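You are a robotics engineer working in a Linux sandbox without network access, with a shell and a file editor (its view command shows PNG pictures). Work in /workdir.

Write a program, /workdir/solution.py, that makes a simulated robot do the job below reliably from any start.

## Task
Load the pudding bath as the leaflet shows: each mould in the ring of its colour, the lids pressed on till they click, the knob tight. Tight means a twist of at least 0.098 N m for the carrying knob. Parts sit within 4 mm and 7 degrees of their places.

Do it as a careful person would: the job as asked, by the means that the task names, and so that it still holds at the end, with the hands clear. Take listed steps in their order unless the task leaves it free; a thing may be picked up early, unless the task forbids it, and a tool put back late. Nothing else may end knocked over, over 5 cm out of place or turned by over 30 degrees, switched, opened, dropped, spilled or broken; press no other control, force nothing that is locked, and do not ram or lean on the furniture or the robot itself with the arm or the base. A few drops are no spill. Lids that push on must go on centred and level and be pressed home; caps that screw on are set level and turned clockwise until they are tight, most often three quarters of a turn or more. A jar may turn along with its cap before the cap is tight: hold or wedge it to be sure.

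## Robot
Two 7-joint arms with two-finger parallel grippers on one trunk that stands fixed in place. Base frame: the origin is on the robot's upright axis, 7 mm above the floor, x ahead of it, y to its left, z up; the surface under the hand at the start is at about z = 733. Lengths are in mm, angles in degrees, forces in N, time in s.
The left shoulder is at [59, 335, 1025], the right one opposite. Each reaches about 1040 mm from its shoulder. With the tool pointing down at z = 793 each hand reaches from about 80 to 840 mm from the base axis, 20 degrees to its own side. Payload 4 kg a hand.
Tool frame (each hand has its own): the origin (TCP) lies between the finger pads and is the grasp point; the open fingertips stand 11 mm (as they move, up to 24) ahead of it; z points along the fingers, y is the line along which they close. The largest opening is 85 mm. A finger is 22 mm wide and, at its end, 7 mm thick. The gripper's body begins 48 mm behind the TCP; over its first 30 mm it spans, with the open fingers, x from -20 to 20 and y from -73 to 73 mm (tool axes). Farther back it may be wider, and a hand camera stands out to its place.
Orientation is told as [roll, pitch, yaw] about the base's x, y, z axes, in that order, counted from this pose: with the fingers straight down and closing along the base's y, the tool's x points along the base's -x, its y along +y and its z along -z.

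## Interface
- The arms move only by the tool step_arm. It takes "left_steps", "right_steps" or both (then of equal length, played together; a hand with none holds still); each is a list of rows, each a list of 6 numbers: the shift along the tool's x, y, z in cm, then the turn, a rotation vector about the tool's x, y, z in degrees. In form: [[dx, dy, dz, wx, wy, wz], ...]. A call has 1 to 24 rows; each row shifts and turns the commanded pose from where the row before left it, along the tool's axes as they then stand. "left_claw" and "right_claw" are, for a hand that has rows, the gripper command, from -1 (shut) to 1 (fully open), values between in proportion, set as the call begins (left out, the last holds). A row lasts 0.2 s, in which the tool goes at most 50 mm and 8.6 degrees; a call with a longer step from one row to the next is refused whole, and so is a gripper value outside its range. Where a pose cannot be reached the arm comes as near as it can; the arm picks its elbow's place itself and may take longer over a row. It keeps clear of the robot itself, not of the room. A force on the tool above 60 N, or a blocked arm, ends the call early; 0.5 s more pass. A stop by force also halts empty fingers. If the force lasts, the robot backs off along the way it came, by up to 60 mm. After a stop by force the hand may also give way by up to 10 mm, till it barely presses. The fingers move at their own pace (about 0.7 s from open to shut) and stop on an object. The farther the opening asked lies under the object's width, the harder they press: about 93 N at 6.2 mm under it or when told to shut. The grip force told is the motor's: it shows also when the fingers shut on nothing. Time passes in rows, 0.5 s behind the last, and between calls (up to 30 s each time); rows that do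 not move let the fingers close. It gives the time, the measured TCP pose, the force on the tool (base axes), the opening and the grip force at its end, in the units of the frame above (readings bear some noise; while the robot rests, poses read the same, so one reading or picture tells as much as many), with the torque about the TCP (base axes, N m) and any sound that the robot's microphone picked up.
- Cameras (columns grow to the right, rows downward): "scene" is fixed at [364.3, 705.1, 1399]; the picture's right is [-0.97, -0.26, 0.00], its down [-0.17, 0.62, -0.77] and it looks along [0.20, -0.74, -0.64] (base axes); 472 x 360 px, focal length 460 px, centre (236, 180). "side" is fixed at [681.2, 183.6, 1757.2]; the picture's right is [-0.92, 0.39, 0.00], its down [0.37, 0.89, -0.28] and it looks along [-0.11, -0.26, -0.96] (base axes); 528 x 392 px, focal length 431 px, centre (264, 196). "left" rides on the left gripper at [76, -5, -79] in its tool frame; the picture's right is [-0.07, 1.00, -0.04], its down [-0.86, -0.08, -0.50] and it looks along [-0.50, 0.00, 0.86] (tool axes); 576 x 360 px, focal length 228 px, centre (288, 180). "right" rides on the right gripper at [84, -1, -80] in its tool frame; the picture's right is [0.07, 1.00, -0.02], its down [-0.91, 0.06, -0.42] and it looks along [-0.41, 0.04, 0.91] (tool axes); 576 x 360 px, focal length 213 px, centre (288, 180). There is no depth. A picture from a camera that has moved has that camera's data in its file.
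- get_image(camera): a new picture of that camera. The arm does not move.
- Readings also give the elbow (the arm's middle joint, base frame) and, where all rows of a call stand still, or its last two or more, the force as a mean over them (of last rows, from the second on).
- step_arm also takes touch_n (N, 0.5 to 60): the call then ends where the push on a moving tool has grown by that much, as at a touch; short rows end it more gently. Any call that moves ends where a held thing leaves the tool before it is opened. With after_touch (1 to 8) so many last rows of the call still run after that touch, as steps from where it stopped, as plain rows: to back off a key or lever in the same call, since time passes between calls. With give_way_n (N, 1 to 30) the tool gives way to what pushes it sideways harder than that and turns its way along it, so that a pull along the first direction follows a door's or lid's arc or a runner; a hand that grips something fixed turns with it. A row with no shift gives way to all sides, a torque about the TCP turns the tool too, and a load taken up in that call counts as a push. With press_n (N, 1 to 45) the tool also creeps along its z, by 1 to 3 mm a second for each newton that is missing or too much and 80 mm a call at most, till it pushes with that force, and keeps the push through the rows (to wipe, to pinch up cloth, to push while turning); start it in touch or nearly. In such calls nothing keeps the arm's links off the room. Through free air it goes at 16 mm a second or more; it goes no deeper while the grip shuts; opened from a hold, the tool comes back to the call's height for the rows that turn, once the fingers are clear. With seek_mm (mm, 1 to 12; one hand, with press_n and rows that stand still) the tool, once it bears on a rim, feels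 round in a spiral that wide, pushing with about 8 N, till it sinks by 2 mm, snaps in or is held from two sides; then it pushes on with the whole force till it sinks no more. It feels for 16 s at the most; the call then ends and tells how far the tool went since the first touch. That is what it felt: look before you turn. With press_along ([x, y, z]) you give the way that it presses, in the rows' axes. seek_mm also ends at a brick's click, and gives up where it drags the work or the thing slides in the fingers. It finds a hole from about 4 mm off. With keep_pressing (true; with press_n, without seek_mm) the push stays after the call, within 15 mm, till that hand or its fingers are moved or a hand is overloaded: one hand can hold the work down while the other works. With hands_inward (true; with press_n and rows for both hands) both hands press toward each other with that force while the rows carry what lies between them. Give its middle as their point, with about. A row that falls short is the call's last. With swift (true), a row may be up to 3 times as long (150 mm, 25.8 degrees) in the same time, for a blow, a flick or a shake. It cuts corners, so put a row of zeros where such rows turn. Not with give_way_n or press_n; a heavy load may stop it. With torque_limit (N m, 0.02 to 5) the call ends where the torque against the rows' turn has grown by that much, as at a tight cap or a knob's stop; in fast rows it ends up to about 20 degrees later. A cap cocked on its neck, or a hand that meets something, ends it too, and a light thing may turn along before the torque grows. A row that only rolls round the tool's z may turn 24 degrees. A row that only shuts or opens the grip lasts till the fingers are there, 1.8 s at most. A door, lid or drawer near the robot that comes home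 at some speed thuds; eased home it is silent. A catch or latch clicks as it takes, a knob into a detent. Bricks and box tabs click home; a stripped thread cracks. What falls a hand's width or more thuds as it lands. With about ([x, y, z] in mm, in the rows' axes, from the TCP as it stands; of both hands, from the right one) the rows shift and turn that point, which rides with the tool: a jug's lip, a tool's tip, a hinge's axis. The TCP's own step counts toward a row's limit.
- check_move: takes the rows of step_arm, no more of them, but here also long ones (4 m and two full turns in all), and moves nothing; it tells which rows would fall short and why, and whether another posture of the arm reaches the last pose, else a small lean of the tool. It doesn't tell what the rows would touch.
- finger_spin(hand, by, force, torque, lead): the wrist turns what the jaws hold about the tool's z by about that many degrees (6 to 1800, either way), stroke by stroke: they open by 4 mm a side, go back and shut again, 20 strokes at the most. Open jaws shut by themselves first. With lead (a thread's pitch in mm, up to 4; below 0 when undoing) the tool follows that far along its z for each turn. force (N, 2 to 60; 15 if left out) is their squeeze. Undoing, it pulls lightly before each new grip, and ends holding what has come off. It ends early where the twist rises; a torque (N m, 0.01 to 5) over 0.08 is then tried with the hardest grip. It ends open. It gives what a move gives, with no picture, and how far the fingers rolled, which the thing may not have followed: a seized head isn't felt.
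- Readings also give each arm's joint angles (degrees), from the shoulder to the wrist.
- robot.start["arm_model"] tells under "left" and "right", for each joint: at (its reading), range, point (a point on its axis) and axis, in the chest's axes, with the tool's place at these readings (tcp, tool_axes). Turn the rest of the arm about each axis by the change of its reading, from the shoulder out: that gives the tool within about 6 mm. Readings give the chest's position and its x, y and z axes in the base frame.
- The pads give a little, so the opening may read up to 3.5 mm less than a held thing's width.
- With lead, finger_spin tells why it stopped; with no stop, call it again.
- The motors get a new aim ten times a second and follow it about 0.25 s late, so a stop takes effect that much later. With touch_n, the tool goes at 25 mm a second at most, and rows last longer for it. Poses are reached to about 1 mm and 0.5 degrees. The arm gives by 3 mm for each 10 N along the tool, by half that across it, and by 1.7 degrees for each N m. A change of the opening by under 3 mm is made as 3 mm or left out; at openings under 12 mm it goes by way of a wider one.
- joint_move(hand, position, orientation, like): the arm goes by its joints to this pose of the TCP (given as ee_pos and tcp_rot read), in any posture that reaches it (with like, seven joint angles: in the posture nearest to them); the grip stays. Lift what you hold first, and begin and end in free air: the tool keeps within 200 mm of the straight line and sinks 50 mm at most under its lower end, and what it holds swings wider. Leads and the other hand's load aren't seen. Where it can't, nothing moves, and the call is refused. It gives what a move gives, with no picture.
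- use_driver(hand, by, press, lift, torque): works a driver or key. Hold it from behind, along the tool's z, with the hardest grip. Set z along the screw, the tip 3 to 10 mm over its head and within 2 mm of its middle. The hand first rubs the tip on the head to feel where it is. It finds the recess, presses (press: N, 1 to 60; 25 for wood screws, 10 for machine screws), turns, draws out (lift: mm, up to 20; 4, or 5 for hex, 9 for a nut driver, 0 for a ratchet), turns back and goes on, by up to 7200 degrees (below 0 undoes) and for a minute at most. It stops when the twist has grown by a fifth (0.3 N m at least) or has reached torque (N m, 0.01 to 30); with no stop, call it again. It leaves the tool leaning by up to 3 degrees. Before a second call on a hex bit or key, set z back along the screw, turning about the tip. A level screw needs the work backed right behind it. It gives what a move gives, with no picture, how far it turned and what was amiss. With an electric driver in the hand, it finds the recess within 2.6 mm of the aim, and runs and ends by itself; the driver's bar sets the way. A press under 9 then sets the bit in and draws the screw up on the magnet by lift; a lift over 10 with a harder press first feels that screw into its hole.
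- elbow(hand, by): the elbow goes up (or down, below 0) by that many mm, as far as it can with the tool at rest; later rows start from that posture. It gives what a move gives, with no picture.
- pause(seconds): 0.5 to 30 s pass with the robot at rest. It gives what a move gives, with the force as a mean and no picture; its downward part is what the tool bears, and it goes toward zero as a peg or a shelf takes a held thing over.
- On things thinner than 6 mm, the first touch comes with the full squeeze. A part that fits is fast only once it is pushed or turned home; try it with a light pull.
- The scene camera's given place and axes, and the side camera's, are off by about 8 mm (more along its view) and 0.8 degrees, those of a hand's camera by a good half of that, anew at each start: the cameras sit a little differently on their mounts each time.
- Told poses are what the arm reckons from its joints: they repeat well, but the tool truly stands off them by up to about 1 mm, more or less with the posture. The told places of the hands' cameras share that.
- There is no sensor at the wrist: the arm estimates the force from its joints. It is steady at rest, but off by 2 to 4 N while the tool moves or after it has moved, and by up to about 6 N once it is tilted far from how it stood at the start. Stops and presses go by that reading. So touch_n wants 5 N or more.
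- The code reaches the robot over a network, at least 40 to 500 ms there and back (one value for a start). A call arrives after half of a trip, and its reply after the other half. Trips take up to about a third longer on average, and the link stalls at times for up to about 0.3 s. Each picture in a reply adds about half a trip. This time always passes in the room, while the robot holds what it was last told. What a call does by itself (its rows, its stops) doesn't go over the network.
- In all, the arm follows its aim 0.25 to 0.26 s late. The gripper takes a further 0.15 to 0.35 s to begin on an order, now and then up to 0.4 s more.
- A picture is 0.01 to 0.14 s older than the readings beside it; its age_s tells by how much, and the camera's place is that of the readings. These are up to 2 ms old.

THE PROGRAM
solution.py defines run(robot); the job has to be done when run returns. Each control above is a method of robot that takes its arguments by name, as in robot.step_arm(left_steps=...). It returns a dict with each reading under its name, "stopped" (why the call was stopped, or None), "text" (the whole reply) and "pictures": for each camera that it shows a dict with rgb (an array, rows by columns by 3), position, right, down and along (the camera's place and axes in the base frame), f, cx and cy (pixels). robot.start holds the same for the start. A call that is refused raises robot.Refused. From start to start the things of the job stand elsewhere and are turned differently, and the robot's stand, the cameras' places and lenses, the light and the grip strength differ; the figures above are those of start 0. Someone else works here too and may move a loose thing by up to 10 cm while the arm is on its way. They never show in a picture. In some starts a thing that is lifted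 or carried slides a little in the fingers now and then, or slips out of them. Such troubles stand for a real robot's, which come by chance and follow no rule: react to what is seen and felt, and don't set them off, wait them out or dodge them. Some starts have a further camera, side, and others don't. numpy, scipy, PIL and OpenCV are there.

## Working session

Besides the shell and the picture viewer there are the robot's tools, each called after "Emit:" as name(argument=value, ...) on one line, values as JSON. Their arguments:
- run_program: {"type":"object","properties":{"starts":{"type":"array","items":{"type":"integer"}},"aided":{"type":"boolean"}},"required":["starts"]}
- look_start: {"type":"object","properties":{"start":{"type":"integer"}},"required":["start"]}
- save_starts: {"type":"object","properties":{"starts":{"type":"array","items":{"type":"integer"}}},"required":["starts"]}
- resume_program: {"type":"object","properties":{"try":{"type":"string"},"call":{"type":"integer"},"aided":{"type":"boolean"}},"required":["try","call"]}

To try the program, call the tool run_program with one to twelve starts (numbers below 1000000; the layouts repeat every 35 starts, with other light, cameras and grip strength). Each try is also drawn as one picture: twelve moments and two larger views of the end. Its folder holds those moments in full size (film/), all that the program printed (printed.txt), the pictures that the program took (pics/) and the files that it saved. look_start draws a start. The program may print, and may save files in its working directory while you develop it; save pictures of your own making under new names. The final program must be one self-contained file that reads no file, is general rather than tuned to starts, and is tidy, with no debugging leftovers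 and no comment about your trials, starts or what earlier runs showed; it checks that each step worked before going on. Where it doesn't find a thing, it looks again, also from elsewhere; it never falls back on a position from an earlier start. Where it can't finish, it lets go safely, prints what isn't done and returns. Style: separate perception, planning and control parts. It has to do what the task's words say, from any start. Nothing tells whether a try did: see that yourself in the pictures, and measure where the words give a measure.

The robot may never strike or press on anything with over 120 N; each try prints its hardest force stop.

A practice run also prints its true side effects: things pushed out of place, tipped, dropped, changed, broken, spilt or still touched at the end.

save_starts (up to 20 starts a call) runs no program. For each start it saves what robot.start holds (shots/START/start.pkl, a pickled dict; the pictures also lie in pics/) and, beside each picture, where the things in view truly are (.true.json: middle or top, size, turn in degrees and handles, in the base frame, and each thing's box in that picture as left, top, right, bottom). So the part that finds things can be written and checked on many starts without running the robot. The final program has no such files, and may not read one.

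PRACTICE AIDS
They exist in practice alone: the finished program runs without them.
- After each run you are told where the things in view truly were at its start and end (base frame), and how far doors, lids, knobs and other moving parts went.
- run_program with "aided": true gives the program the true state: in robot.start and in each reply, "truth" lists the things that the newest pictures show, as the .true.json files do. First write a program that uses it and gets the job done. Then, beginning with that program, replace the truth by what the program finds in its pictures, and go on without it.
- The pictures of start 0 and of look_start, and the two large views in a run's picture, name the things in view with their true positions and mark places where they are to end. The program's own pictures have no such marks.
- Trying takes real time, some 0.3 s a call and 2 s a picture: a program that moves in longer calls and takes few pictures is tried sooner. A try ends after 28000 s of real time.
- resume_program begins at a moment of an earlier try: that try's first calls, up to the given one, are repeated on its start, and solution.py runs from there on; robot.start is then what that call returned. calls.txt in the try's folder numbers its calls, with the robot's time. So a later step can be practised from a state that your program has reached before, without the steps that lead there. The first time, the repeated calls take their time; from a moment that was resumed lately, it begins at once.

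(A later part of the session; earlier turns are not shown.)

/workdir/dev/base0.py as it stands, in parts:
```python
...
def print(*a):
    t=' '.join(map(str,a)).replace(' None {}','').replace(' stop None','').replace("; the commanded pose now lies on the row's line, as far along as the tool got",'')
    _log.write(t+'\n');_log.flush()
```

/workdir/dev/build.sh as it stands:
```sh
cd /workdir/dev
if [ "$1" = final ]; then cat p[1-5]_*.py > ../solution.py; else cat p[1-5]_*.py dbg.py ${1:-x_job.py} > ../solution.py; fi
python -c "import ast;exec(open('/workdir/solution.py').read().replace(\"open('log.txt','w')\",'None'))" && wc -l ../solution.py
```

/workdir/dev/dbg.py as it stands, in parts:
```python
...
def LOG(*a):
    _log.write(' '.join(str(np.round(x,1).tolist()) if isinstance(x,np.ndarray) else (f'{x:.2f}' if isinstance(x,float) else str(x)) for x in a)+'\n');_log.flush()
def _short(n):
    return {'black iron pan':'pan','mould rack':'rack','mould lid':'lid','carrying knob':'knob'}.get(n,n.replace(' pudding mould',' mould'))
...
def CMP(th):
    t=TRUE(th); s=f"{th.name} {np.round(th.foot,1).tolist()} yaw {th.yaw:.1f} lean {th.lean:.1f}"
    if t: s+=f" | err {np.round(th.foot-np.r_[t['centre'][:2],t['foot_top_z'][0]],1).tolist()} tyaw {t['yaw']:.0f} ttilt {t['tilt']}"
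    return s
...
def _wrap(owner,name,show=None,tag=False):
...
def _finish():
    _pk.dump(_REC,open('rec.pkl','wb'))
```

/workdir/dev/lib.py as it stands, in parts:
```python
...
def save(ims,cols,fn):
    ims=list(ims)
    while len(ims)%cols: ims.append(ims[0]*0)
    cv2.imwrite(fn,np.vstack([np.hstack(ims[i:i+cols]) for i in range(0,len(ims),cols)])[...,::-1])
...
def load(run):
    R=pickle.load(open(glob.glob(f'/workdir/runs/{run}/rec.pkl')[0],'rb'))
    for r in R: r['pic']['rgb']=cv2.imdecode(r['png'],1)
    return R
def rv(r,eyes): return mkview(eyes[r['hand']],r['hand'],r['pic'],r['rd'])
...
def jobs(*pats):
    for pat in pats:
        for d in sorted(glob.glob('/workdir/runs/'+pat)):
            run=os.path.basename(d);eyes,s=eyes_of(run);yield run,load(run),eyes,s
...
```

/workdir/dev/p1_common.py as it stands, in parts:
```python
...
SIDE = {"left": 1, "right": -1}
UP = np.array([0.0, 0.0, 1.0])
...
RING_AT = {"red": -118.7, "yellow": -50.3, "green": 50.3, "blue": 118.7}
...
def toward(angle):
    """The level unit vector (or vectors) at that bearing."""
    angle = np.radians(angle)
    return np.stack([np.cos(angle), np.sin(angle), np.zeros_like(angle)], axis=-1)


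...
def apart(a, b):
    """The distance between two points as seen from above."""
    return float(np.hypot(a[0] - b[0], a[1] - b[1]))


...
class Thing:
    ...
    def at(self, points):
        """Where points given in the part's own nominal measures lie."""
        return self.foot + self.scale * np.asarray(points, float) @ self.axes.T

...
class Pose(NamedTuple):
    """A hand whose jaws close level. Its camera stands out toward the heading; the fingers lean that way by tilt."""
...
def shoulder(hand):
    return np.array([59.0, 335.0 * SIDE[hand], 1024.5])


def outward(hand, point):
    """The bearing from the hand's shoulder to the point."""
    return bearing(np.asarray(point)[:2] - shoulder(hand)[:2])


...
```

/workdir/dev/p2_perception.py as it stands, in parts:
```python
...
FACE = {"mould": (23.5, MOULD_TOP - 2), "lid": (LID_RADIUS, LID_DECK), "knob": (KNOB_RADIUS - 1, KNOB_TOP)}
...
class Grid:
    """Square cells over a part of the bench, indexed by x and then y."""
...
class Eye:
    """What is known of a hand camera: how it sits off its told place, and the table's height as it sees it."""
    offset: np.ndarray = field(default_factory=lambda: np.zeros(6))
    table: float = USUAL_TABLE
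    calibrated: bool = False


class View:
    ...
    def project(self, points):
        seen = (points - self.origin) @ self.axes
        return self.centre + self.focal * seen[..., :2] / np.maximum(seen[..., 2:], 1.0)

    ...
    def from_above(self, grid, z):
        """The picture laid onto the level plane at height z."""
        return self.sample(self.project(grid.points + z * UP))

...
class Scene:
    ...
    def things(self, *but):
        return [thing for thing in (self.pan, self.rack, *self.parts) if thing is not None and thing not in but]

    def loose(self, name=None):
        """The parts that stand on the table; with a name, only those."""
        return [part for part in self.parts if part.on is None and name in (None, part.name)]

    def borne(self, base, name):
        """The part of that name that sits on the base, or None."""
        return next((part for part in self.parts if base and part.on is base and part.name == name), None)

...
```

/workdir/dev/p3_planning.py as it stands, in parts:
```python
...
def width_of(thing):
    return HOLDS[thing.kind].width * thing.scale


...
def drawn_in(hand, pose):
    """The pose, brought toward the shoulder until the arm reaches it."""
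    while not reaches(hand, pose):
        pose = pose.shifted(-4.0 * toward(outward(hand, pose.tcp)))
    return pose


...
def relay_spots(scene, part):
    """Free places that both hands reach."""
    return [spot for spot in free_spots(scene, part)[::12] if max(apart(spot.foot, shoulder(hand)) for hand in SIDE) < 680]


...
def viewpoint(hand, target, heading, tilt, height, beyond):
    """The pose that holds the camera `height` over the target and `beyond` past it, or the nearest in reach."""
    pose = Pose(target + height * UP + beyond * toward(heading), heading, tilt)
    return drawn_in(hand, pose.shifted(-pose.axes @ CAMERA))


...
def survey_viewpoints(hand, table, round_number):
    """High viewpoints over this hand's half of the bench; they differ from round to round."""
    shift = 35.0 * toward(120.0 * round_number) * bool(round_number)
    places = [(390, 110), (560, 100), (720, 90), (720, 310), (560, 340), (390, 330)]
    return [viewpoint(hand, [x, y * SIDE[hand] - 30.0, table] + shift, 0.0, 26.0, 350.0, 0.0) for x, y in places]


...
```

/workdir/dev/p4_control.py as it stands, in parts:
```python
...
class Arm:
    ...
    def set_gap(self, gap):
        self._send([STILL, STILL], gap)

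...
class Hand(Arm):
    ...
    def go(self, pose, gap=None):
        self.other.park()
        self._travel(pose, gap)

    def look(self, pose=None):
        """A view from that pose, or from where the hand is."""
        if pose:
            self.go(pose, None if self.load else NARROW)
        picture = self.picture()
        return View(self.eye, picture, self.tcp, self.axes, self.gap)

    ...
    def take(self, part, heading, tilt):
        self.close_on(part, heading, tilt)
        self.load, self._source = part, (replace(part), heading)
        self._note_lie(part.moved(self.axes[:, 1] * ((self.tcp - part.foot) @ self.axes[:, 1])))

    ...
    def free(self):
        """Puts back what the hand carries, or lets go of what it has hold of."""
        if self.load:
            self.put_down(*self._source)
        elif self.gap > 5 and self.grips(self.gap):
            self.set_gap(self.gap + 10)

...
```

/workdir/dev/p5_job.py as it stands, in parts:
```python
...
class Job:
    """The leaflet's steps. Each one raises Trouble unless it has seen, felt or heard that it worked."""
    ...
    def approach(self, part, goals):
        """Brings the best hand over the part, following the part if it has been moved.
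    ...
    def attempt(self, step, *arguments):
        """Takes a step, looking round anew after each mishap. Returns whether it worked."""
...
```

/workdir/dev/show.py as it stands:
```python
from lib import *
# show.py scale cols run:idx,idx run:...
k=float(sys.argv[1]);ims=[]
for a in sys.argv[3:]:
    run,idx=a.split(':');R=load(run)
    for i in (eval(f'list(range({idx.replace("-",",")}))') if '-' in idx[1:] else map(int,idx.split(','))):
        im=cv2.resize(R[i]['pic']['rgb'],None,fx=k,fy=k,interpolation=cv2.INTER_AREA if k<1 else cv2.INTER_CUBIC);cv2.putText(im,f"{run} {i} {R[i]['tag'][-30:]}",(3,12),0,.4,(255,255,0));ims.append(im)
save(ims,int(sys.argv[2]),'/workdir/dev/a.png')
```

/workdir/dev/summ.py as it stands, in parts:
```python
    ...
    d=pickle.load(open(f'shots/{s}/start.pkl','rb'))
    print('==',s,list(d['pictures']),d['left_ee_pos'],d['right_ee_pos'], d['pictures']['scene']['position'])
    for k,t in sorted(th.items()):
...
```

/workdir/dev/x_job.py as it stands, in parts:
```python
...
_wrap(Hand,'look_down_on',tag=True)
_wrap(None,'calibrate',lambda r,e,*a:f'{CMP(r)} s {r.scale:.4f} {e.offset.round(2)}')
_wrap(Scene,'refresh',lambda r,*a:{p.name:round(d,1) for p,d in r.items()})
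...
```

```bash
cd /workdir/dev && grep -n -B14 -A3 'NONE lid' ../runs/018_start14/log.txt | cut -c1-200; grep -n -B14 -A3 'NONE lid' ../runs/018_start9/log.txt | cut -c1-200; grep -n -B8 -A3 'slipped' ../runs/018_start4/log.txt | cut -c1-250; ls ../runs/018_start4 ../runs/018_start4/film; cat ../shots/0/pics/*scene.true.json | head -c 2500
```

```text
274-  = measure yellow mould [724.3, 114.7, 758.4] yaw -85.5 lean 0.0 | err [0.3, 0.7, -0.6] tyaw 67 ttilt 0
275->> close_mould:yellow/set_down:lid
276-   #194 t409 l x5 [723.9, 116.0, 865.9] h-28.2 t4.6 F [-0.4, -2.5, 2.1] Mz -0.01 gap 16.70 81.80  
277-   #195 pic 52 left 
278-  = measure_held lid [725.3, 115.4, 828.9] yaw -29.4 lean 0.2 | err [0.3, 0.4, -0.1] tyaw -65 ttilt 0 SEEN  -29.4 lean 0.2 | err [1.1, 0.1, 0.5] tyaw -65 ttilt 0
279-   #196 t411 l x2 [722.5, 115.0, 859.2] h-28.2 t4.6 F [-0.1, -1.7, 2.7] Mz 0.07 gap 16.70 81.70  
280-   #197 t413 l x4 [723.6, 115.6, 855.5] h-28.7 t4.3 F [1.1, -1.8, 1.6] Mz 0.05 gap 16.70 81.70 {'touch_n': 6.0} 
281-   #198 t415 l x4 [722.7, 115.3, 850.5] h-28.7 t4.3 F [0.3, -0.6, 3.3] Mz 0.11 gap 16.70 81.80 {'touch_n': 6.0} 
282-   #199 t417 l x8 [723.3, 114.6, 841.3] h-28.4 t4.5 F [1.2, -0.9, 3.2] Mz 0.21 gap 16.70 81.80 {'touch_n': 6.0} ['stopped in row 5 (left hand): the force on the tool changed by as much as was aske
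283-   #200 t419 l x5 [723.4, 114.8, 841.3] h-28.4 t4.5 F [1.2, -0.7, 2.8] Mz 0.14 gap 16.70 82.00 {'touch_n': 6.0} ['stopped in row 4 (left hand): the force on the tool changed by as much as was aske
284-  = set_down 1.8
285-   #201 t421 l x2 [722.4, 114.4, 841.5] h-28.4 t4.5 F [2.0, -1.3, 1.0] Mz 0.08 gap 25.80 0.00  
286-   #202 t423 l x4 [722.7, 114.4, 866.2] h-28.4 t4.5 F [0.9, -0.8, -0.8] Mz -0.15 gap 25.80 0.10  
287-   #203 pic 53 left 
288:  = measure !! NONE lid [724.3, 114.7, 802.5] yaw -85.5 lean 0.0 | err [0.3, 1.7, -2.5] tyaw -66 ttilt 0
289-!! TROUBLE close_mould the lid does not sit on the yellow mould
290->> survey
291-   #204 t427 l x12 [336.0, 111.3, 989.6] h0.2 t26.0 F [-0.8, -0.8, 1.3] Mz 0.21 gap 13.90 0.00  
316-  = measure yellow mould [615.6, 0.5, 743.0] yaw -83.2 lean 0.0 | err [-0.4, -0.5, -1.0] tyaw -147 ttilt 0
317->> close_mould:yellow/set_down:lid
318-   #219 t365 l x5 [615.7, 1.5, 850.2] h-30.9 t0.0 F [-0.4, 1.0, 1.2] Mz 0.02 gap 17.20 55.90  
319-   #220 pic 66 left 
320-  = measure_held lid [615.7, 1.4, 813.5] yaw 0.9 lean 0.5 | err [-0.3, 0.4, -0.5] tyaw -143 ttilt 1 SEEN  0.9 lean 0.5 | err [0.3, -0.3, 0.4] tyaw -143 ttilt 1
321-   #221 t366 l x2 [615.9, -0.1, 845.3] h-30.9 t-0.5 F [0.0, 1.7, -1.5] Mz 0.04 gap 17.20 56.00  
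322-   #222 t368 l x4 [615.8, -0.1, 840.2] h-30.9 t-0.6 F [-0.2, -1.1, 0.0] Mz 0.10 gap 17.20 55.90 {'touch_n': 6.0} 
323-   #223 t369 l x4 [616.2, 0.7, 835.6] h-30.9 t-0.6 F [0.1, -1.7, 1.0] Mz 0.03 gap 17.20 55.80 {'touch_n': 6.0} 
324-   #224 t371 l x8 [616.1, 0.7, 827.6] h-30.8 t-0.4 F [-1.4, 0.3, 0.3] Mz 0.06 gap 17.20 55.30 {'touch_n': 6.0} ['stopped in row 7 (left hand): the force on the tool changed by as much as was asked
325-   #225 t373 l x6 [616.3, 0.4, 827.6] h-30.8 t-0.4 F [0.8, -0.4, 1.2] Mz 0.08 gap 17.20 55.50 {'touch_n': 6.0} ['stopped in row 4 (left hand): the force on the tool changed by as much as was asked
326-  = set_down 2.7
327-   #226 t374 l x2 [616.3, 0.5, 827.4] h-30.8 t-0.4 F [0.9, -0.3, 0.0] Mz 0.07 gap 27.20 0.20  
328-   #227 t376 l x4 [616.1, 0.7, 852.7] h-30.8 t-0.3 F [1.8, -0.1, -1.7] Mz -0.02 gap 27.20 0.00  
329-   #228 pic 67 left 
330:  = measure !! NONE lid [615.6, 0.5, 788.2] yaw -83.2 lean 0.0 | err [-1.4, -0.5, -2.8] tyaw -143 ttilt 0
331-!! TROUBLE close_mould the lid does not sit on the yellow mould
332->> survey
333-   #229 t379 l x10 [336.2, 49.8, 974.4] h0.0 t25.6 F [0.9, -1.3, -0.9] Mz 0.02 gap 14.00 0.00  
165-  = refresh {'green mould': 5.3, 'lid': 5.3}
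166-  = approach Transfer(hand='right', tilt=0.0, pick_heading=np.float64(32.539325129530866), place_heading=np.float64(47.42675081122131), cost=np.float64(4.128371526578097)) green mould [525.3, -31.3, 745.4] yaw 0.0 lean 0.0 | err [-0.7, -1.3, -1.6
167-   #118 t232 r x5 [525.4, -31.6, 818.1] h32.5 t0.0 F [1.9, 0.5, -0.7] Mz -0.02 gap 68.40 0.10 {'touch_n': 6.0} 
168-   #119 t234 r x6 [525.4, -31.2, 806.5] h32.5 t0.1 F [1.2, 1.8, 1.1] Mz -0.01 gap 68.40 0.10 {'touch_n': 6.0} 
169-   #120 t236 r x4 [525.3, -31.3, 800.0] h32.5 t0.1 F [1.8, 0.0, -0.6] Mz 0.05 gap 68.40 0.00 {'touch_n': 6.0} 
170-   #121 t238 r x2 [525.4, -31.4, 800.2] h32.5 t0.1 F [1.5, 1.3, -0.1] Mz 0.01 gap 52.40 30.00  
171->> seat_mould:green/look_down_on
172-   #122 t240 r x12 [558.9, -76.4, 866.1] h37.1 t-0.1 F [1.1, 2.1, -2.8] Mz -0.20 gap 48.40 0.00  ['stopped in row 6 (right hand): the held thing left the tool; the commanded pose is now the measured one']
173:!! TROUBLE look_down_on the green mould slipped out of the fingers
174->> survey
175-   #123 t243 r x12 [399.4, -400.1, 995.4] h-0.0 t-0.1 F [0.3, 2.8, -1.4] Mz -0.08 gap 13.60 0.00  
176-   #124 t246 l x10 [335.5, 110.1, 988.2] h0.1 t25.8 F [-0.8, 0.7, 2.2] Mz -0.10 gap 14.40 0.00  
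../runs/018_start4:
calls.txt
film
film.png
log.txt
pics
printed.txt
rec.pkl
solution.py

../runs/018_start4/film:
00_0s.png
01_25s.png
02_42s.png
03_68s.png
04_98s.png
05_130s.png
06_156s.png
07_198s.png
08_249s.png
09_311s.png
10_365s.png
11_435s.png
{"time_s": 0.0, "things": [{"name": "black iron pan", "centre": [628.0, 10.0, 752.0], "size": [330.0, 88.0, 38.0], "yaw": -79.0, "tilt": 0, "foot_top_z": [733.0, 770.0], "box": [174, 134, 228, 242]}, {"name": "mould rack", "centre": [752.0, -40.0, 778.0], "size": [283.0, 68.0, 91.0], "yaw": 95.0, "tilt": 0, "foot_top_z": [733.0, 824.0], "box": [125, 125, 191, 211]}, {"name": "red pudding mould", "centre": [581.0, -268.0, 756.0], "size": [49.0, 49.0, 47.0], "yaw": -68.0, "tilt": 0, "foot_top_z": [733.0, 780.0], "box": [253, 105, 267, 129]}, {"name": "yellow pudding mould", "centre": [433.0, -20.0, 756.0], "size": [49.0, 49.0, 47.0], "yaw": -83.0, "tilt": 0, "foot_top_z": [733.0, 780.0], "box": [288, 174, 312, 204]}, {"name": "green pudding mould", "centre": [399.0, 92.0, 756.0], "size": [49.0, 49.0, 47.0], "yaw": 169.0, "tilt": 0, "foot_top_z": [733.0, 780.0], "box": [295, 213, 322, 246]}, {"name": "blue pudding mould", "centre": [509.0, 135.0, 756.0], "size": [49.0, 49.0, 47.0], "yaw": -50.0, "tilt": 0, "foot_top_z": [733.0, 780.0], "box": [233, 219, 259, 252]}, {"name": "mould lid", "centre": [527.0, 289.0, 745.0], "size": [56.0, 56.0, 24.0], "yaw": -3.0, "tilt": 0, "foot_top_z": [733.0, 757.0], "box": [196, 293, 230, 324]}, {"name": "mould lid", "centre": [657.0, 248.0, 745.0], "size": [56.0, 56.0, 24.0], "yaw": 160.0, "tilt": 0, "foot_top_z": [733.0, 757.0], "box": [134, 260, 166, 288]}, {"name": "mould lid", "centre": [540.0, -86.0, 745.0], "size": [56.0, 56.0, 24.0], "yaw": 82.0, "tilt": 0, "foot_top_z": [733.0, 757.0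], "box": [244, 161, 269, 179]}, {"name": "mould lid", "centre": [511.0, -168.0, 745.0], "size": [56.0, 56.0, 24.0], "yaw": 150.0, "tilt": 0, "foot_top_z": [733.0, 757.0], "box": [264, 142, 287, 159]}, {"name": "carrying knob", "centre": [806.0, -259.0, 746.0], "size": [30.0, 30.0, 26.0], "yaw": -172.0, "tilt": 0, "foot_top_z": [733.0, 759.0], "box": [168, 105, 179, 118]}, {"name": "lime pick", "centre": [635.0, -331.0, 768.0], "size": [30.0, 6.0, 60.0], "yaw": -57.0, "tilt": 4, "foot_top_z": [737.0, 799.0]}, {"name": "lime pick", "centre": [587.0, -363.0, 768.0], "size": [30.0, 6.0, 60.0], "yaw": -57.0, "tilt": 4, "foot_top_z": [737.0, 799.0], "box": [260, 85, 266, 101]}, {"name": "lime pick", "centre": [682.0, -300.0, 768.0], "size": [30.0, 6.0, 60.0], "yaw": -57.0, "tilt": 4, "foot_top_z": [737.0, 799.0]}, {"name": "tasting spoon", "centre": [616.0, -407.0, 781.0], "size": [19.0, 7.0, 87.0], "yaw": -57.0, "tilt": 0, "foot_top_z": [738.
```

```bash
cd /workdir/dev && python - <<'E'
from lib import *
R=load('018_start4')
for i,r in enumerate(R):
    g=[t for t in r['truth'] if 'green pud' in t['name']]
    if i>28 and i<52: print(i,r['n'],r['hand'],r['tag'],g and {k:g[0][k] for k in ('centre','yaw','tilt','foot_top_z','box') if k in g[0]})
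E
python show.py 1 2 018_start14:53 018_start9:67 018_start4:40,46
```

```text
29 77 right seat_rack {'centre': [526.0, -30.0, 773.0], 'yaw': -1.0, 'tilt': 0, 'foot_top_z': [747.0, 798.0]}
30 80 left seat_mould:red/approach:red mould {'centre': [526.0, -30.0, 773.0], 'yaw': -1.0, 'tilt': 0, 'foot_top_z': [747.0, 798.0]}
31 86 left seat_mould:red/look_down_on {'centre': [526.0, -30.0, 773.0], 'yaw': -1.0, 'tilt': 0, 'foot_top_z': [747.0, 798.0]}
32 88 left seat_mould:red/set_down:red mould {'centre': [526.0, -30.0, 773.0], 'yaw': -1.0, 'tilt': 0, 'foot_top_z': [747.0, 798.0]}
33 96 left seat_mould:red {'centre': [526.0, -30.0, 773.0], 'yaw': -1.0, 'tilt': 0, 'foot_top_z': [747.0, 798.0]}
34 99 right seat_mould:yellow/approach:yellow mould {'centre': [526.0, -30.0, 773.0], 'yaw': -1.0, 'tilt': 0, 'foot_top_z': [747.0, 798.0]}
35 105 right seat_mould:yellow/look_down_on {'centre': [526.0, -30.0, 773.0], 'yaw': -1.0, 'tilt': 0, 'foot_top_z': [747.0, 798.0]}
36 107 right seat_mould:yellow/set_down:yellow mould {'centre': [526.0, -30.0, 773.0], 'yaw': -1.0, 'tilt': 0, 'foot_top_z': [747.0, 798.0]}
37 115 right seat_mould:yellow {'centre': [526.0, -30.0, 773.0], 'yaw': -1.0, 'tilt': 0, 'foot_top_z': [747.0, 798.0]}
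38 117 right seat_mould:green/approach:green mould {'centre': [526.0, -30.0, 773.0], 'yaw': -1.0, 'tilt': 0, 'foot_top_z': [747.0, 798.0]}
39 125 left survey {'centre': [540.0, 14.0, 771.0], 'yaw': -13.0, 'tilt': 84, 'foot_top_z': [735.0, 807.0]}
40 127 left survey {'centre': [540.0, 14.0, 771.0], 'yaw': -13.0, 'tilt': 84, 'foot_top_z': [735.0, 807.0]}
41 129 left survey {'centre': [540.0, 14.0, 771.0], 'yaw': -13.0, 'tilt': 84, 'foot_top_z': [735.0, 807.0]}
42 131 left survey {'centre': [540.0, 14.0, 771.0], 'yaw': -13.0, 'tilt': 84, 'foot_top_z': [735.0, 807.0]}
43 133 left survey {'centre': [540.0, 14.0, 771.0], 'yaw': -13.0, 'tilt': 84, 'foot_top_z': [735.0, 807.0]}
44 135 left survey {'centre': [540.0, 14.0, 771.0], 'yaw': -13.0, 'tilt': 84, 'foot_top_z': [735.0, 807.0]}
45 138 right survey {'centre': [540.0, 14.0, 771.0], 'yaw': -13.0, 'tilt': 84, 'foot_top_z': [735.0, 807.0]}
46 140 right survey {'centre': [540.0, 14.0, 771.0], 'yaw': -13.0, 'tilt': 84, 'foot_top_z': [735.0, 807.0]}
47 142 right survey {'centre': [540.0, 14.0, 771.0], 'yaw': -13.0, 'tilt': 84, 'foot_top_z': [735.0, 807.0]}
48 144 right survey {'centre': [540.0, 14.0, 771.0], 'yaw': -13.0, 'tilt': 84, 'foot_top_z': [735.0, 807.0]}
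49 146 right survey {'centre': [540.0, 14.0, 771.0], 'yaw': -13.0, 'tilt': 84, 'foot_top_z': [735.0, 807.0]}
50 148 right survey {'centre': [540.0, 14.0, 771.0], 'yaw': -13.0, 'tilt': 84, 'foot_top_z': [735.0, 807.0]}
51 150 right survey {'centre': [540.0, 14.0, 771.0], 'yaw': -13.0, 'tilt': 84, 'foot_top_z': [735.0, 807.0]}
```

View /workdir/dev/a.png

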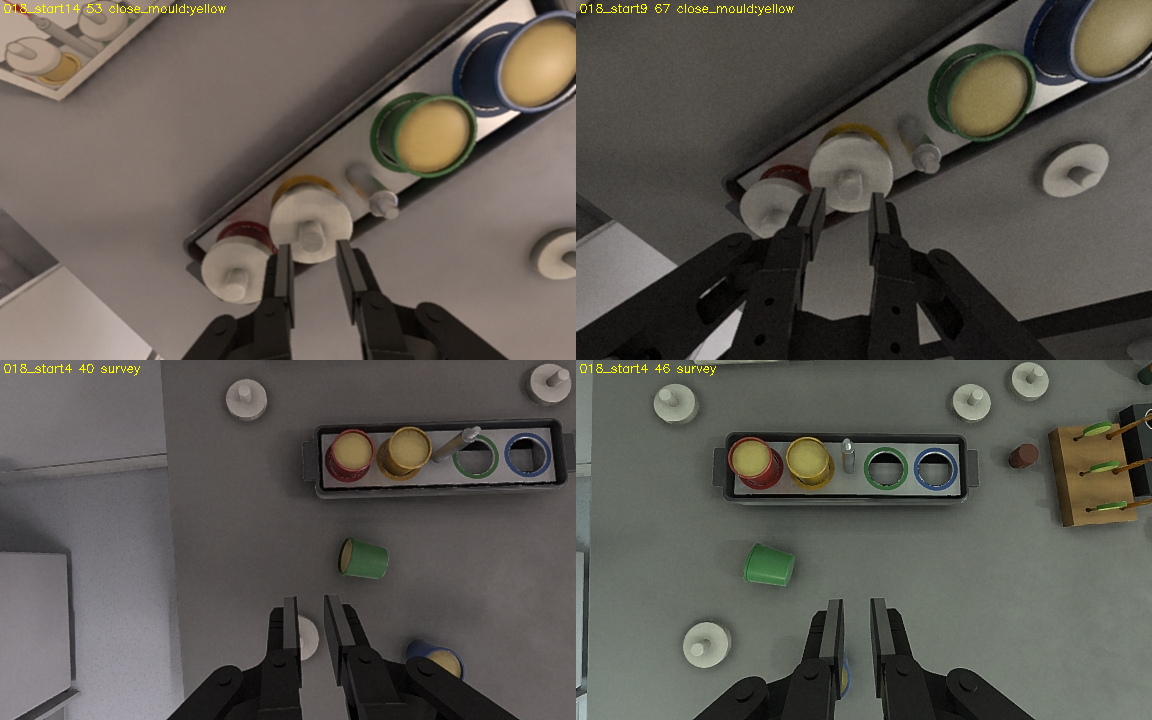

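```bash
cd /workdir/dev && grep -h -B3 'held thing left' ../runs/*/log.txt | grep '#' | grep -E 'left the tool|x2 ' | cut -c1-170; python - <<'E'
import pickle
s=pickle.load(open('/workdir/shots/0/start.pkl','rb'))
m=s['arm_model']['left']
print(m)
print([j['range'] for j in s['arm_model']['right']['joints']] if 'joints' in m else '')
E
cat x_e.py
```

```text
   #44 t82 l x11 [710.3, 137.7, 861.8] h-55.5 t10.0 F [1.0, -1.1, -0.3] Mz -0.02 gap 6.40 0.20  ['stopped in row 5 (left hand): the held thing left the tool; the commande
   #43 t84 l x2 [785.6, 10.5, 805.0] h-54.0 t24.2 F [-0.7, 1.4, 2.5] Mz -0.31 gap 14.80 76.90  
   #44 t86 l x9 [705.6, 37.4, 861.6] h-52.2 t24.3 F [0.9, 0.3, 0.8] Mz -0.15 gap 0.00 60.40  ['stopped in row 7 (left hand): the held thing left the tool; the commanded p
   #51 t88 l x2 [751.7, 147.5, 812.6] h-54.9 t9.8 F [0.0, -0.7, 1.2] Mz 0.11 gap 14.80 32.00  
   #52 t90 l x11 [620.4, 115.0, 866.2] h-55.8 t10.0 F [0.5, -0.4, -0.8] Mz 0.01 gap 0.00 24.70  ['stopped in row 9 (left hand): the held thing left the tool; the commande
   #216 t337 l x2 [733.3, 374.3, 781.9] h33.2 t-0.1 F [0.4, 0.8, 1.3] Mz 0.19 gap 15.20 31.50  
   #217 t339 l x21 [689.7, 329.0, 876.0] h15.6 t0.6 F [1.5, -0.2, 0.1] Mz 0.04 gap 0.00 26.30  ['heard: thud', 'stopped in row 8 (left hand): the held thing left the tool
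   #121 t238 r x2 [525.4, -31.4, 800.2] h32.5 t0.1 F [1.5, 1.3, -0.1] Mz 0.01 gap 52.40 30.00  
   #122 t240 r x12 [558.9, -76.4, 866.1] h37.1 t-0.1 F [1.1, 2.1, -2.8] Mz -0.20 gap 48.40 0.00  ['stopped in row 6 (right hand): the held thing left the tool; the comman
{'at': [-12.43, 28.91, -45.08, 83.19, 20.61, 76.34, 146.06], 'range': [[-175.0, 175.0], [-126.0, 126.0], [-175.0, 175.0], [2.0, 145.0], [-175.0, 175.0], [-117.0, 117.0], [-175.0, 175.0]], 'point': [[60.0, 330.0, -128.4], [58.8, 335.2, 0.0], [156.8, 363.4, 184.2], [253.2, 380.0, 370.5], [418.4, 261.7, 323.7], [503.8, 204.2, 298.8], [503.8, 203.9, 131.4]], 'axis': [[0.0, 0.0, -1.0], [-0.2152, 0.9766, 0.0], [0.472, 0.104, 0.8754], [0.4534, 0.823, -0.3423], [0.8067, -0.5422, -0.235], [0.5578, 0.83, -0.0001], [0.0009, -0.0007, -1.0]], 'slides': [False, False, False, False, False, False, False], 'tcp': [504.0, 203.8, -10.7], 'tool_axes': [[-1.0, -0.0006, -0.0009], [-0.0006, 1.0, -0.0007], [0.0009, -0.0007, -1.0]]}

def T(link,h,near):
    r=link.call('get_image',camera=h)
    print([(_short(t['name'])[:6],t['centre'],t['tilt']) for t in r['truth'] if apart(t['centre'],near)<20],link.sounds)
def run(robot):
    link=Link(robot);a=Arm(link,'right');T(link,'right',a.tcp)
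    a.set_gap(25);T(link,'right',a.tcp);print(a.tcp,a.force)
    p=a.pose;a.follow([p.shifted(30*UP)]);T(link,'right',a.tcp);a.set_gap(0);a.feel_to(p)
    print(a.tcp,a.force);T(link,'right',a.tcp)
    for i in range(7):
        a.shift(-3*UP);print(a.tcp,a.force,end=' ');T(link,'right',a.tcp)
    _finish()
```

```bash
cd /workdir/dev && cat > x_drop.py <<'E'
for _n in ['survey','seat_rack','seat_mould']: _wrap(Job,_n,tag=True)
_wrap(None,'calibrate',lambda r,e,*a:f'{CMP(r)} s {r.scale:.4f} {e.offset.round(2)}')
def near_views(hand,point):
    middle=outward(hand.hand,point)
    st=[(-110,24,200,-10),(0,28,210,-85),(110,24,200,-10),(0,0,215,70)]
    return [hand.look(viewpoint(hand.hand,point+aside*toward(middle+90),middle,*rest)) for aside,*rest in st]
def _go(robot):
    job=Job(robot);sc=job.scene
    rng=np.random.default_rng(int(abs(robot.start['left_ee_pos'][0])*10))
    job.attempt(job.seat_rack)
    for c in rng.permutation(list(RING_AT))[:2]: job.attempt(job.seat_mould,str(c))
    for k,part in enumerate(rng.permutation(sc.loose())):
        try:
            spots=relay_spots(sc,part);rng.shuffle(spots)
            plan,goal=job.approach(part,spots[:4]+[replace(part)]);hand=job.hands[plan.hand]
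            hand.take(part,plan.pick_heading,plan.tilt)
            if k>=3:
                p=sc.pan.at([rng.choice([-1,1])*rng.uniform(45,150),rng.uniform(-50,50),0]);p[2]=sc.table+(135 if part.kind=='mould' else 120);tilt=plan.tilt
            else:
                p=goal.foot+(105 if part.kind=='mould' else 85)*UP;tilt=plan.tilt+rng.uniform(20,45)
            hand.go(drawn_in(hand.hand,Pose(p,outward(hand.hand,p)+rng.uniform(-50,50),tilt)))
            hand.load=None;part.on=None;hand.set_gap(width_of(part)+12);part.foot=np.r_[p[:2],sc.table];part.axes=np.eye(3)
        except Trouble as e: print(e);[h.free() for h in job.hands.values()]
    _ST['tag']='after'
    for name,hand in job.hands.items():
        for pose in survey_viewpoints(name,sc.table,1): hand.look(pose)
    d={}
    for r in _REC[-12:]:
        for t in r['truth']: d[(t['name'],tuple(t['centre']))]=t
    for t in d.values():
        n=_short(t['name'])
        if n.split()[-1] in FACE and not sc.borne(sc.rack,n) and (t['tilt']>4 or t['foot_top_z'][0]>sc.table+5):
            print(n,t['centre'],t['tilt'],round(t['centre'][2]-sc.table))
            p=np.r_[t['centre'][:2]+rng.uniform(-8,8,2),sc.table+30];_ST['tag']=f"near:{n}:{t['centre']}:{t['tilt']}"
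            near_views(job.hands[min(SIDE,key=lambda h:apart(shoulder(h),p))],p)
    _pk.dump([(t.kind,t.foot,t.scale,t.axes,t.colour) for t in sc.things() if t.on or t.kind=='pan'],open('scene.pkl','wb'))
def run(robot):
    try:_go(robot)
    except Exception as e:
        LOG(_tb.format_exc());print('EXC',repr(e),_ST['n'])
    finally: _finish()
E
sh build.sh x_drop.py
```

```text
1550 ../solution.py
```

Emit:
run_program(starts=[1,3,6,9,14], aided=true)

```text
start 1: the program ran to its end; ended at 458 s after 272 calls; force stops 0; side effects: none; picture: runs/019_start1/film.png
truly, at the start (base frame, mm): black iron pan middle [650.0, -139.0, 753.0], turned -88.0 degrees; mould rack middle [769.0, -223.0, 780.0], turned -97.0 degrees; red pudding mould middle [547.0, -157.0, 758.0], turned -1.0 degrees; yellow pudding mould middle [753.0, 66.0, 758.0], turned 178.0 degrees; green pudding mould middle [478.0, -224.0, 758.0], turned -93.0 degrees; blue pudding mould middle [480.0, -402.0, 758.0], turned 151.0 degrees; mould lid middle [455.0, 85.0, 747.0], turned -6.0 degrees; mould lid middle [535.0, -288.0, 747.0], turned 176.0 degrees; mould lid middle [645.0, -369.0, 747.0], turned -97.0 degrees; mould lid middle [840.0, -399.0, 747.0], turned 18.0 degrees; carrying knob middle [581.0, 99.0, 747.0], turned 101.0 degrees; lime pick middle [535.0, -468.0, 767.0], turned -98.0 degrees; lime pick middle [589.0, -476.0, 767.0], turned -98.0 degrees; tasting spoon middle [529.0, -518.0, 780.0], turned -99.0 degrees; lime pick middle [642.0, -484.0, 767.0], turned -98.0 degrees; tasting spoon middle [582.0, -526.0, 780.0], turned -99.0 degrees
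truly, at the end (base frame, mm): black iron pan middle [650.0, -139.0, 753.0], turned -88.0 degrees; mould rack middle [650.0, -139.0, 786.0], turned -88.0 degrees; red pudding mould middle [647.0, -29.0, 770.0], turned 7.0 degrees; yellow pudding mould middle [387.0, -235.0, 757.0], turned -120.0 degrees; green pudding mould middle [652.0, -187.0, 770.0], turned -64.0 degrees; blue pudding mould middle [476.0, -369.0, 758.0], turned 148.0 degrees; mould lid middle [536.0, -36.0, 748.0], turned -163.0 degrees; mould lid middle [663.0, -240.0, 777.0], turned -140.0 degrees; mould lid middle [757.0, -191.0, 748.0], turned -3.0 degrees; mould lid middle [566.0, -8.0, 747.0], turned 77.0 degrees; carrying knob middle [498.0, -10.0, 750.0], turned -79.0 degrees
Mishap: the rack slipped out of the fingers.
the blue mould slipped out of the fingers
the yellow mould slipped out of the fingers
yellow mould [387.0, -235.0, 757.0] 84 23
lid [536.0, -36.0, 748.0] 142 14
lid [663.0, -240.0, 777.0] 0 43
lid [757.0, -191.0, 748.0] 142 14
knob [498.0, -10.0, 750.0] 90 16

start 3: the program ran to its end; ended at 613 s after 352 calls; force stops 0; side effects: none; picture: runs/019_start3/film.png
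truly, at the start (base frame, mm): black iron pan middle [698.0, 3.0, 771.0], turned -90.0 degrees; mould rack middle [838.0, -49.0, 801.0], turned -79.0 degrees; red pudding mould middle [533.0, -187.0, 776.0], turned -176.0 degrees; yellow pudding mould middle [545.0, 78.0, 776.0], turned -77.0 degrees; green pudding mould middle [496.0, -105.0, 776.0], turned -21.0 degrees; blue pudding mould middle [553.0, 160.0, 776.0], turned 118.0 degrees; mould lid middle [782.0, 275.0, 763.0], turned -169.0 degrees; mould lid middle [641.0, 231.0, 763.0], turned 90.0 degrees; mould lid middle [601.0, -86.0, 763.0], turned -50.0 degrees; mould lid middle [748.0, -258.0, 763.0], turned -31.0 degrees; carrying knob middle [662.0, -289.0, 764.0], turned -116.0 degrees; lime pick middle [647.0, -376.0, 783.0], turned -80.0 degrees; lime pick middle [699.0, -368.0, 783.0], turned -80.0 degrees; tasting spoon middle [655.0, -428.0, 796.0], turned -80.0 degrees; tasting spoon middle [709.0, -419.0, 796.0], turned -80.0 degrees; lime pick middle [754.0, -358.0, 783.0], turned -80.0 degrees
truly, at the end (base frame, mm): black iron pan middle [698.0, 3.0, 771.0], turned -90.0 degrees; mould rack middle [698.0, 3.0, 807.0], turned -90.0 degrees; red pudding mould middle [699.0, -115.0, 798.0], turned -159.0 degrees; yellow pudding mould middle [699.0, 55.0, 790.0], turned -87.0 degrees; green pudding mould middle [482.0, -89.0, 774.0], turned -43.0 degrees; blue pudding mould middle [441.0, 14.0, 776.0], turned 46.0 degrees; mould lid middle [653.0, 128.0, 805.0], turned 176.0 degrees; mould lid middle [681.0, -35.0, 801.0], turned 82.0 degrees; mould lid middle [574.0, 80.0, 763.0], turned -81.0 degrees; mould lid middle [817.0, -243.0, 763.0], turned -30.0 degrees; carrying knob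 middle [626.0, 275.0, 766.0], turned 28.0 degrees; lime pick middle [699.0, -368.0, 783.0], turned -80.0 degrees; tasting spoon middle [709.0, -419.0, 796.0], turned -80.0 degrees; orange pudding pot middle [665.0, -551.0, 776.0], turned -107.0 degrees; spoon caddy middle [704.0, -391.0, 759.0], turned -80.0 degrees; lime pick middle [754.0, -358.0, 783.0], turned -80.0 degrees
Mishap: the green mould slipped out of the fingers.
Mishap: the green mould slipped out of the fingers.
Mishap: no green mould is to be seen.
Mishap: no green mould is to be seen.
Mishap: no green mould is to be seen.
the fingers did not get hold of the lid
red mould [699.0, -115.0, 798.0] 51 49
green mould [482.0, -89.0, 774.0] 84 25
lid [653.0, 128.0, 805.0] 0 56
lid [681.0, -35.0, 801.0] 9 52
knob [626.0, 275.0, 766.0] 90 17

start 6: the program ran to its end; ended at 407 s after 232 calls; force stops 0; side effects: none; picture: runs/019_start6/film.png
truly, at the start (base frame, mm): black iron pan middle [641.0, 24.0, 760.0], turned -80.0 degrees; mould rack middle [757.0, 21.0, 786.0], turned -85.0 degrees; red pudding mould middle [445.0, 55.0, 764.0], turned 95.0 degrees; yellow pudding mould middle [629.0, 284.0, 764.0], turned 29.0 degrees; green pudding mould middle [493.0, -160.0, 764.0], turned -171.0 degrees; blue pudding mould middle [378.0, -68.0, 764.0], turned 70.0 degrees; mould lid middle [496.0, 169.0, 753.0], turned 94.0 degrees; mould lid middle [739.0, 217.0, 753.0], turned -153.0 degrees; mould lid middle [689.0, -205.0, 753.0], turned 146.0 degrees; mould lid middle [508.0, -90.0, 753.0], turned 34.0 degrees; carrying knob middle [529.0, 25.0, 754.0], turned 78.0 degrees; lime pick middle [573.0, -290.0, 774.0], turned -118.0 degrees; tasting spoon middle [548.0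, -338.0, 787.0], turned -118.0 degrees; lime pick middle [621.0, -316.0, 774.0], turned -118.0 degrees; tasting spoon middle [596.0, -363.0, 787.0], turned -118.0 degrees; lime pick middle [669.0, -341.0, 774.0], turned -118.0 degrees
truly, at the end (base frame, mm): black iron pan middle [641.0, 24.0, 760.0], turned -80.0 degrees; mould rack middle [639.0, 24.0, 792.0], turned -80.0 degrees; red pudding mould middle [621.0, 134.0, 776.0], turned 112.0 degrees; yellow pudding mould middle [611.0, 149.0, 823.0], turned 55.0 degrees; green pudding mould middle [648.0, -21.0, 776.0], turned -135.0 degrees; blue pudding mould middle [387.0, 62.0, 764.0], turned 30.0 degrees; mould lid middle [640.0, -59.0, 797.0], turned 85.0 degrees; mould lid middle [447.0, -227.0, 753.0], turned -151.0 degrees; mould lid middle [477.0, 40.0, 753.0], turned 137.0 degrees; mould lid middle [804.0, -28.0, 753.0], turned 90.0 degrees; carrying knob middle [657.0, -90.0, 768.0], turned -1.0 degrees; lime pick middle [573.0, -290.0, 774.0], turned -118.0 degrees; lime pick middle [621.0, -316.0, 774.0], turned -118.0 degrees; lime pick middle [669.0, -341.0, 774.0], turned -118.0 degrees; tasting spoon middle [548.0, -338.0, 787.0], turned -118.0 degrees; spoon caddy middle [609.0, -338.0, 750.0], turned -118.0 degrees
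yellow mould [611.0, 149.0, 823.0] 0 82
lid [640.0, -59.0, 797.0] 38 56
knob [657.0, -90.0, 768.0] 88 27

start 9: the program ran to its end; ended at 386 s after 224 calls; force stops 0; side effects: none; picture: runs/019_start9/film.png
truly, at the start (base frame, mm): black iron pan middle [622.0, -50.0, 751.0], turned -83.0 degrees; mould rack middle [732.0, 10.0, 781.0], turned 92.0 degrees; red pudding mould middle [445.0, -17.0, 756.0], turned 155.0 degrees; yellow pudding mould middle [347.0, -297.0, 756.0], turned 169.0 degrees; green pudding mould middle [447.0, 204.0, 756.0], turned -5.0 degrees; blue pudding mould middle [346.0, -6.0, 756.0], turned 84.0 degrees; mould lid middle [446.0, 98.0, 744.0], turned -144.0 degrees; mould lid middle [587.0, 226.0, 744.0], turned -56.0 degrees; mould lid middle [499.0, -195.0, 744.0], turned 178.0 degrees; mould lid middle [561.0, -315.0, 744.0], turned 176.0 degrees; carrying knob middle [855.0, -357.0, 744.0], turned 85.0 degrees; lime pick middle [558.0, -401.0, 763.0], turned -87.0 degrees; lime pick middle [613.0, -399.0, 763.0], turned -87.0 degrees; tasting spoon middle [561.0, -456.0, 776.0], turned -87.0 degrees; lime pick middle [665.0, -398.0, 763.0], turned -87.0 degrees; tasting spoon middle [615.0, -453.0, 776.0], turned -87.0 degrees
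truly, at the end (base frame, mm): black iron pan middle [622.0, -50.0, 751.0], turned -83.0 degrees; mould rack middle [621.0, -50.0, 787.0], turned -83.0 degrees; red pudding mould middle [529.0, -40.0, 756.0], turned 121.0 degrees; yellow pudding mould middle [347.0, -297.0, 756.0], turned 169.0 degrees; green pudding mould middle [626.0, -102.0, 770.0], turned -8.0 degrees; blue pudding mould middle [635.0, -172.0, 770.0], turned 51.0 degrees; mould lid middle [409.0, -14.0, 744.0], turned -174.0 degrees; mould lid middle [403.0, -131.0, 744.0], turned -112.0 degrees; mould lid middle [479.0, 88.0, 744.0], turned -43.0 degrees; mould lid middle [559.0, -122.0, 764.0], turned -137.0 degrees; carrying knob middle [629.0, -184.0, 810.0], turned 90.0 degrees; lime pick middle [613.0, -399.0, 763.0], turned -87.0 degrees; lime pick middle [665.0, -398.0, 763.0], turned -87.0 degrees; lime pick middle [558.0, -401.0, 763.0], turned -87.0 degrees; spoon caddy middle [614.0, -425.0, 739.0], turned -87.0 degrees; tasting spoon middle [615.0, -453.0, 776.0], turned -87.0 degrees
lid [479.0, 88.0, 744.0] 180 14
lid [559.0, -122.0, 764.0] 57 34
knob [629.0, -184.0, 810.0] 0 80

start 14: the program ran to its end; ended at 493 s after 226 calls; force stops 0; side effects: none; picture: runs/019_start14/film.png
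truly, at the start (base frame, mm): black iron pan middle [727.0, 64.0, 766.0], turned -85.0 degrees; mould rack middle [835.0, 43.0, 795.0], turned -87.0 degrees; red pudding mould middle [605.0, -51.0, 771.0], turned -79.0 degrees; yellow pudding mould middle [841.0, 251.0, 771.0], turned 138.0 degrees; green pudding mould middle [631.0, 17.0, 771.0], turned -97.0 degrees; blue pudding mould middle [588.0, 100.0, 771.0], turned 120.0 degrees; mould lid middle [559.0, 219.0, 759.0], turned 148.0 degrees; mould lid middle [736.0, 350.0, 759.0], turned -36.0 degrees; mould lid middle [514.0, -78.0, 759.0], turned -11.0 degrees; mould lid middle [612.0, -191.0, 759.0], turned -45.0 degrees; carrying knob middle [756.0, -202.0, 760.0], turned -147.0 degrees; lime pick middle [620.0, -285.0, 779.0], turned -96.0 degrees; tasting spoon middle [617.0, -335.0, 791.0], turned -96.0 degrees; lime pick middle [677.0, -291.0, 779.0], turned -96.0 degrees; tasting spoon middle [670.0, -341.0, 791.0], turned -96.0 degrees; spoon caddy middle [673.0, -313.0, 755.0], turned -96.0 degrees
truly, at the end (base frame, mm): black iron pan middle [727.0, 64.0, 766.0], turned -85.0 degrees; mould rack middle [727.0, 64.0, 801.0], turned -85.0 degrees; red pudding mould middle [718.0, 183.0, 784.0], turned -57.0 degrees; yellow pudding mould middle [722.0, 114.0, 784.0], turned 106.0 degrees; green pudding mould middle [428.0, -66.0, 771.0], turned -53.0 degrees; blue pudding mould middle [523.0, -18.0, 771.0], turned 150.0 degrees; mould lid middle [702.0, 30.0, 797.0], turned 109.0 degrees; mould lid middle [707.0, 140.0, 823.0], turned -93.0 degrees; mould lid middle [421.0, -193.0, 759.0], turned 28.0 degrees; mould lid middle [728.0, -58.0, 792.0], turned -10.0 degrees; carrying knob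 middle [557.0, 154.0, 760.0], turned -24.0 degrees; lime pick middle [677.0, -291.0, 779.0], turned -96.0 degrees; lime pick middle [727.0, -293.0, 779.0], turned -96.0 degrees; lime pick middle [620.0, -285.0, 779.0], turned -96.0 degrees; spoon caddy middle [673.0, -313.0, 755.0], turned -96.0 degrees; tasting spoon middle [670.0, -341.0, 791.0], turned -96.0 degrees
lid [702.0, 30.0, 797.0] 11 52
lid [707.0, 140.0, 823.0] 0 78
lid [728.0, -58.0, 792.0] 0 47
```

```bash
cd /workdir/dev && grep -h -B3 'held thing left' ../runs/019*/log.txt | grep '#' | grep -E 'left the tool|x2 ' | cut -c1-130; cat > v5.py <<'E'
from lib import *
ims=[]
for run,R,eyes,s in jobs('019*'):
    k=0
    for i,r in enumerate(R):
        if r['tag'].startswith('near'):
            k+=1
            if k%4 not in (1,3): continue
            _,n,c,t=r['tag'].split(':');v=rv(r,eyes);p=v.project(np.array(eval(c)));Z=1.3
            im=cv2.warpAffine(np.nan_to_num(v.rgb,nan=.1),np.array([[Z,0,85-p[0]*Z],[0,Z,85-p[1]*Z]]),(170,170),flags=cv2.INTER_CUBIC)
            im=np.clip(im*130,0,255).astype(np.uint8);cv2.putText(im,f'{run[9:]}.{i} {n[:6]} {t}',(2,10),0,.36,(255,255,0));ims.append(im)
save(ims,8,'a.png')
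E
python v5.py
```

```text
   #50 t90 r x2 [768.3, -224.2, 800.0] h58.8 t10.0 F [-1.1, 1.4, -0.5] Mz 0.09 gap 14.80 71.80  
   #51 t92 r x10 [717.5, -189.2, 851.7] h62.4 t10.0 F [0.0, 2.0, -0.9] Mz -0.04 gap 0.00 57.30  ['stopped in row 6 (right hand): t
   #154 t263 r x2 [479.5, -402.2, 786.9] h10.7 t0.0 F [-0.7, 0.8, -0.8] Mz 0.02 gap 48.40 26.10  
   #155 t264 r x16 [459.0, -339.1, 816.4] h24.1 t7.6 F [-0.2, 0.7, -0.8] Mz 0.02 gap 45.60 0.10  ['stopped in row 5 (right hand): 
   #171 t298 l x2 [752.7, 68.1, 789.2] h-60.7 t10.0 F [1.8, 0.9, 3.1] Mz -0.01 gap 48.40 23.60  
   #173 t306 l x12 [398.8, -239.8, 839.9] h-31.3 t52.7 F [1.5, -0.8, 2.3] Mz 0.20 gap 44.50 0.00  ['stopped in row 12 (left hand):
   #83 t156 r x2 [495.9, -104.4, 806.0] h27.9 t0.0 F [-2.5, 1.2, -1.7] Mz -0.16 gap 54.00 16.90  
   #84 t158 r x11 [565.8, -96.4, 878.0] h34.7 t0.0 F [0.0, -0.7, -0.5] Mz -0.02 gap 51.20 0.10  ['stopped in row 6 (right hand): t
   #120 t219 r x2 [524.4, -103.3, 806.2] h36.4 t-0.2 F [0.1, 0.7, -0.2] Mz -0.11 gap 54.00 16.60  
   #121 t220 r x10 [572.4, -96.4, 875.0] h39.2 t-0.3 F [-2.6, 1.4, -0.3] Mz -0.05 gap 51.20 0.20  ['stopped in row 5 (right hand):
```

View /workdir/dev/a.png

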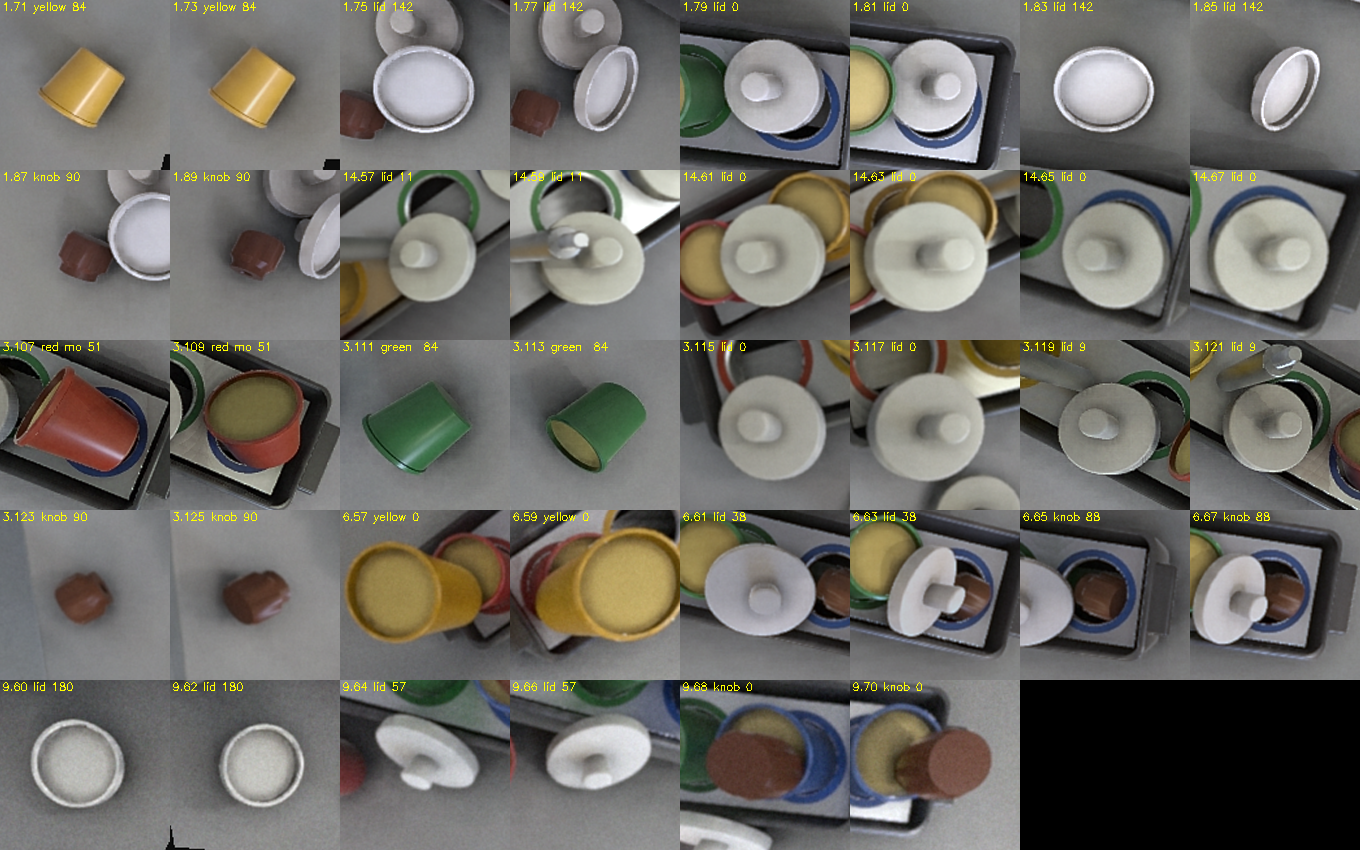

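```bash
cd /workdir/dev && cat > v6.py <<'E'
from lib import *
ims=[]
for run,R,eyes,s in jobs('019_start1','019_start3'):
    for i,r in enumerate(R):
        if r['tag'].startswith('near:knob'):
            _,n,c,t=r['tag'].split(':');v=rv(r,eyes);c=np.array(eval(c));p=v.project(c)
            g=Grid((c[:2]-30,c[:2]+30),.2);im=v.from_above(g,c[2])
            im=np.clip(np.nan_to_num(im)*200,0,255).astype(np.uint8);im[::50,::5]=255;im[::5,::50]=255;cv2.putText(im,f'{run[9:]}.{i} s{s:.3f} {(v.origin-c).round()}',(2,10),0,.36,(255,255,0));ims.append(im)
save(ims,4,'a.png')
E
python v6.py
```

```text
(no output)
```

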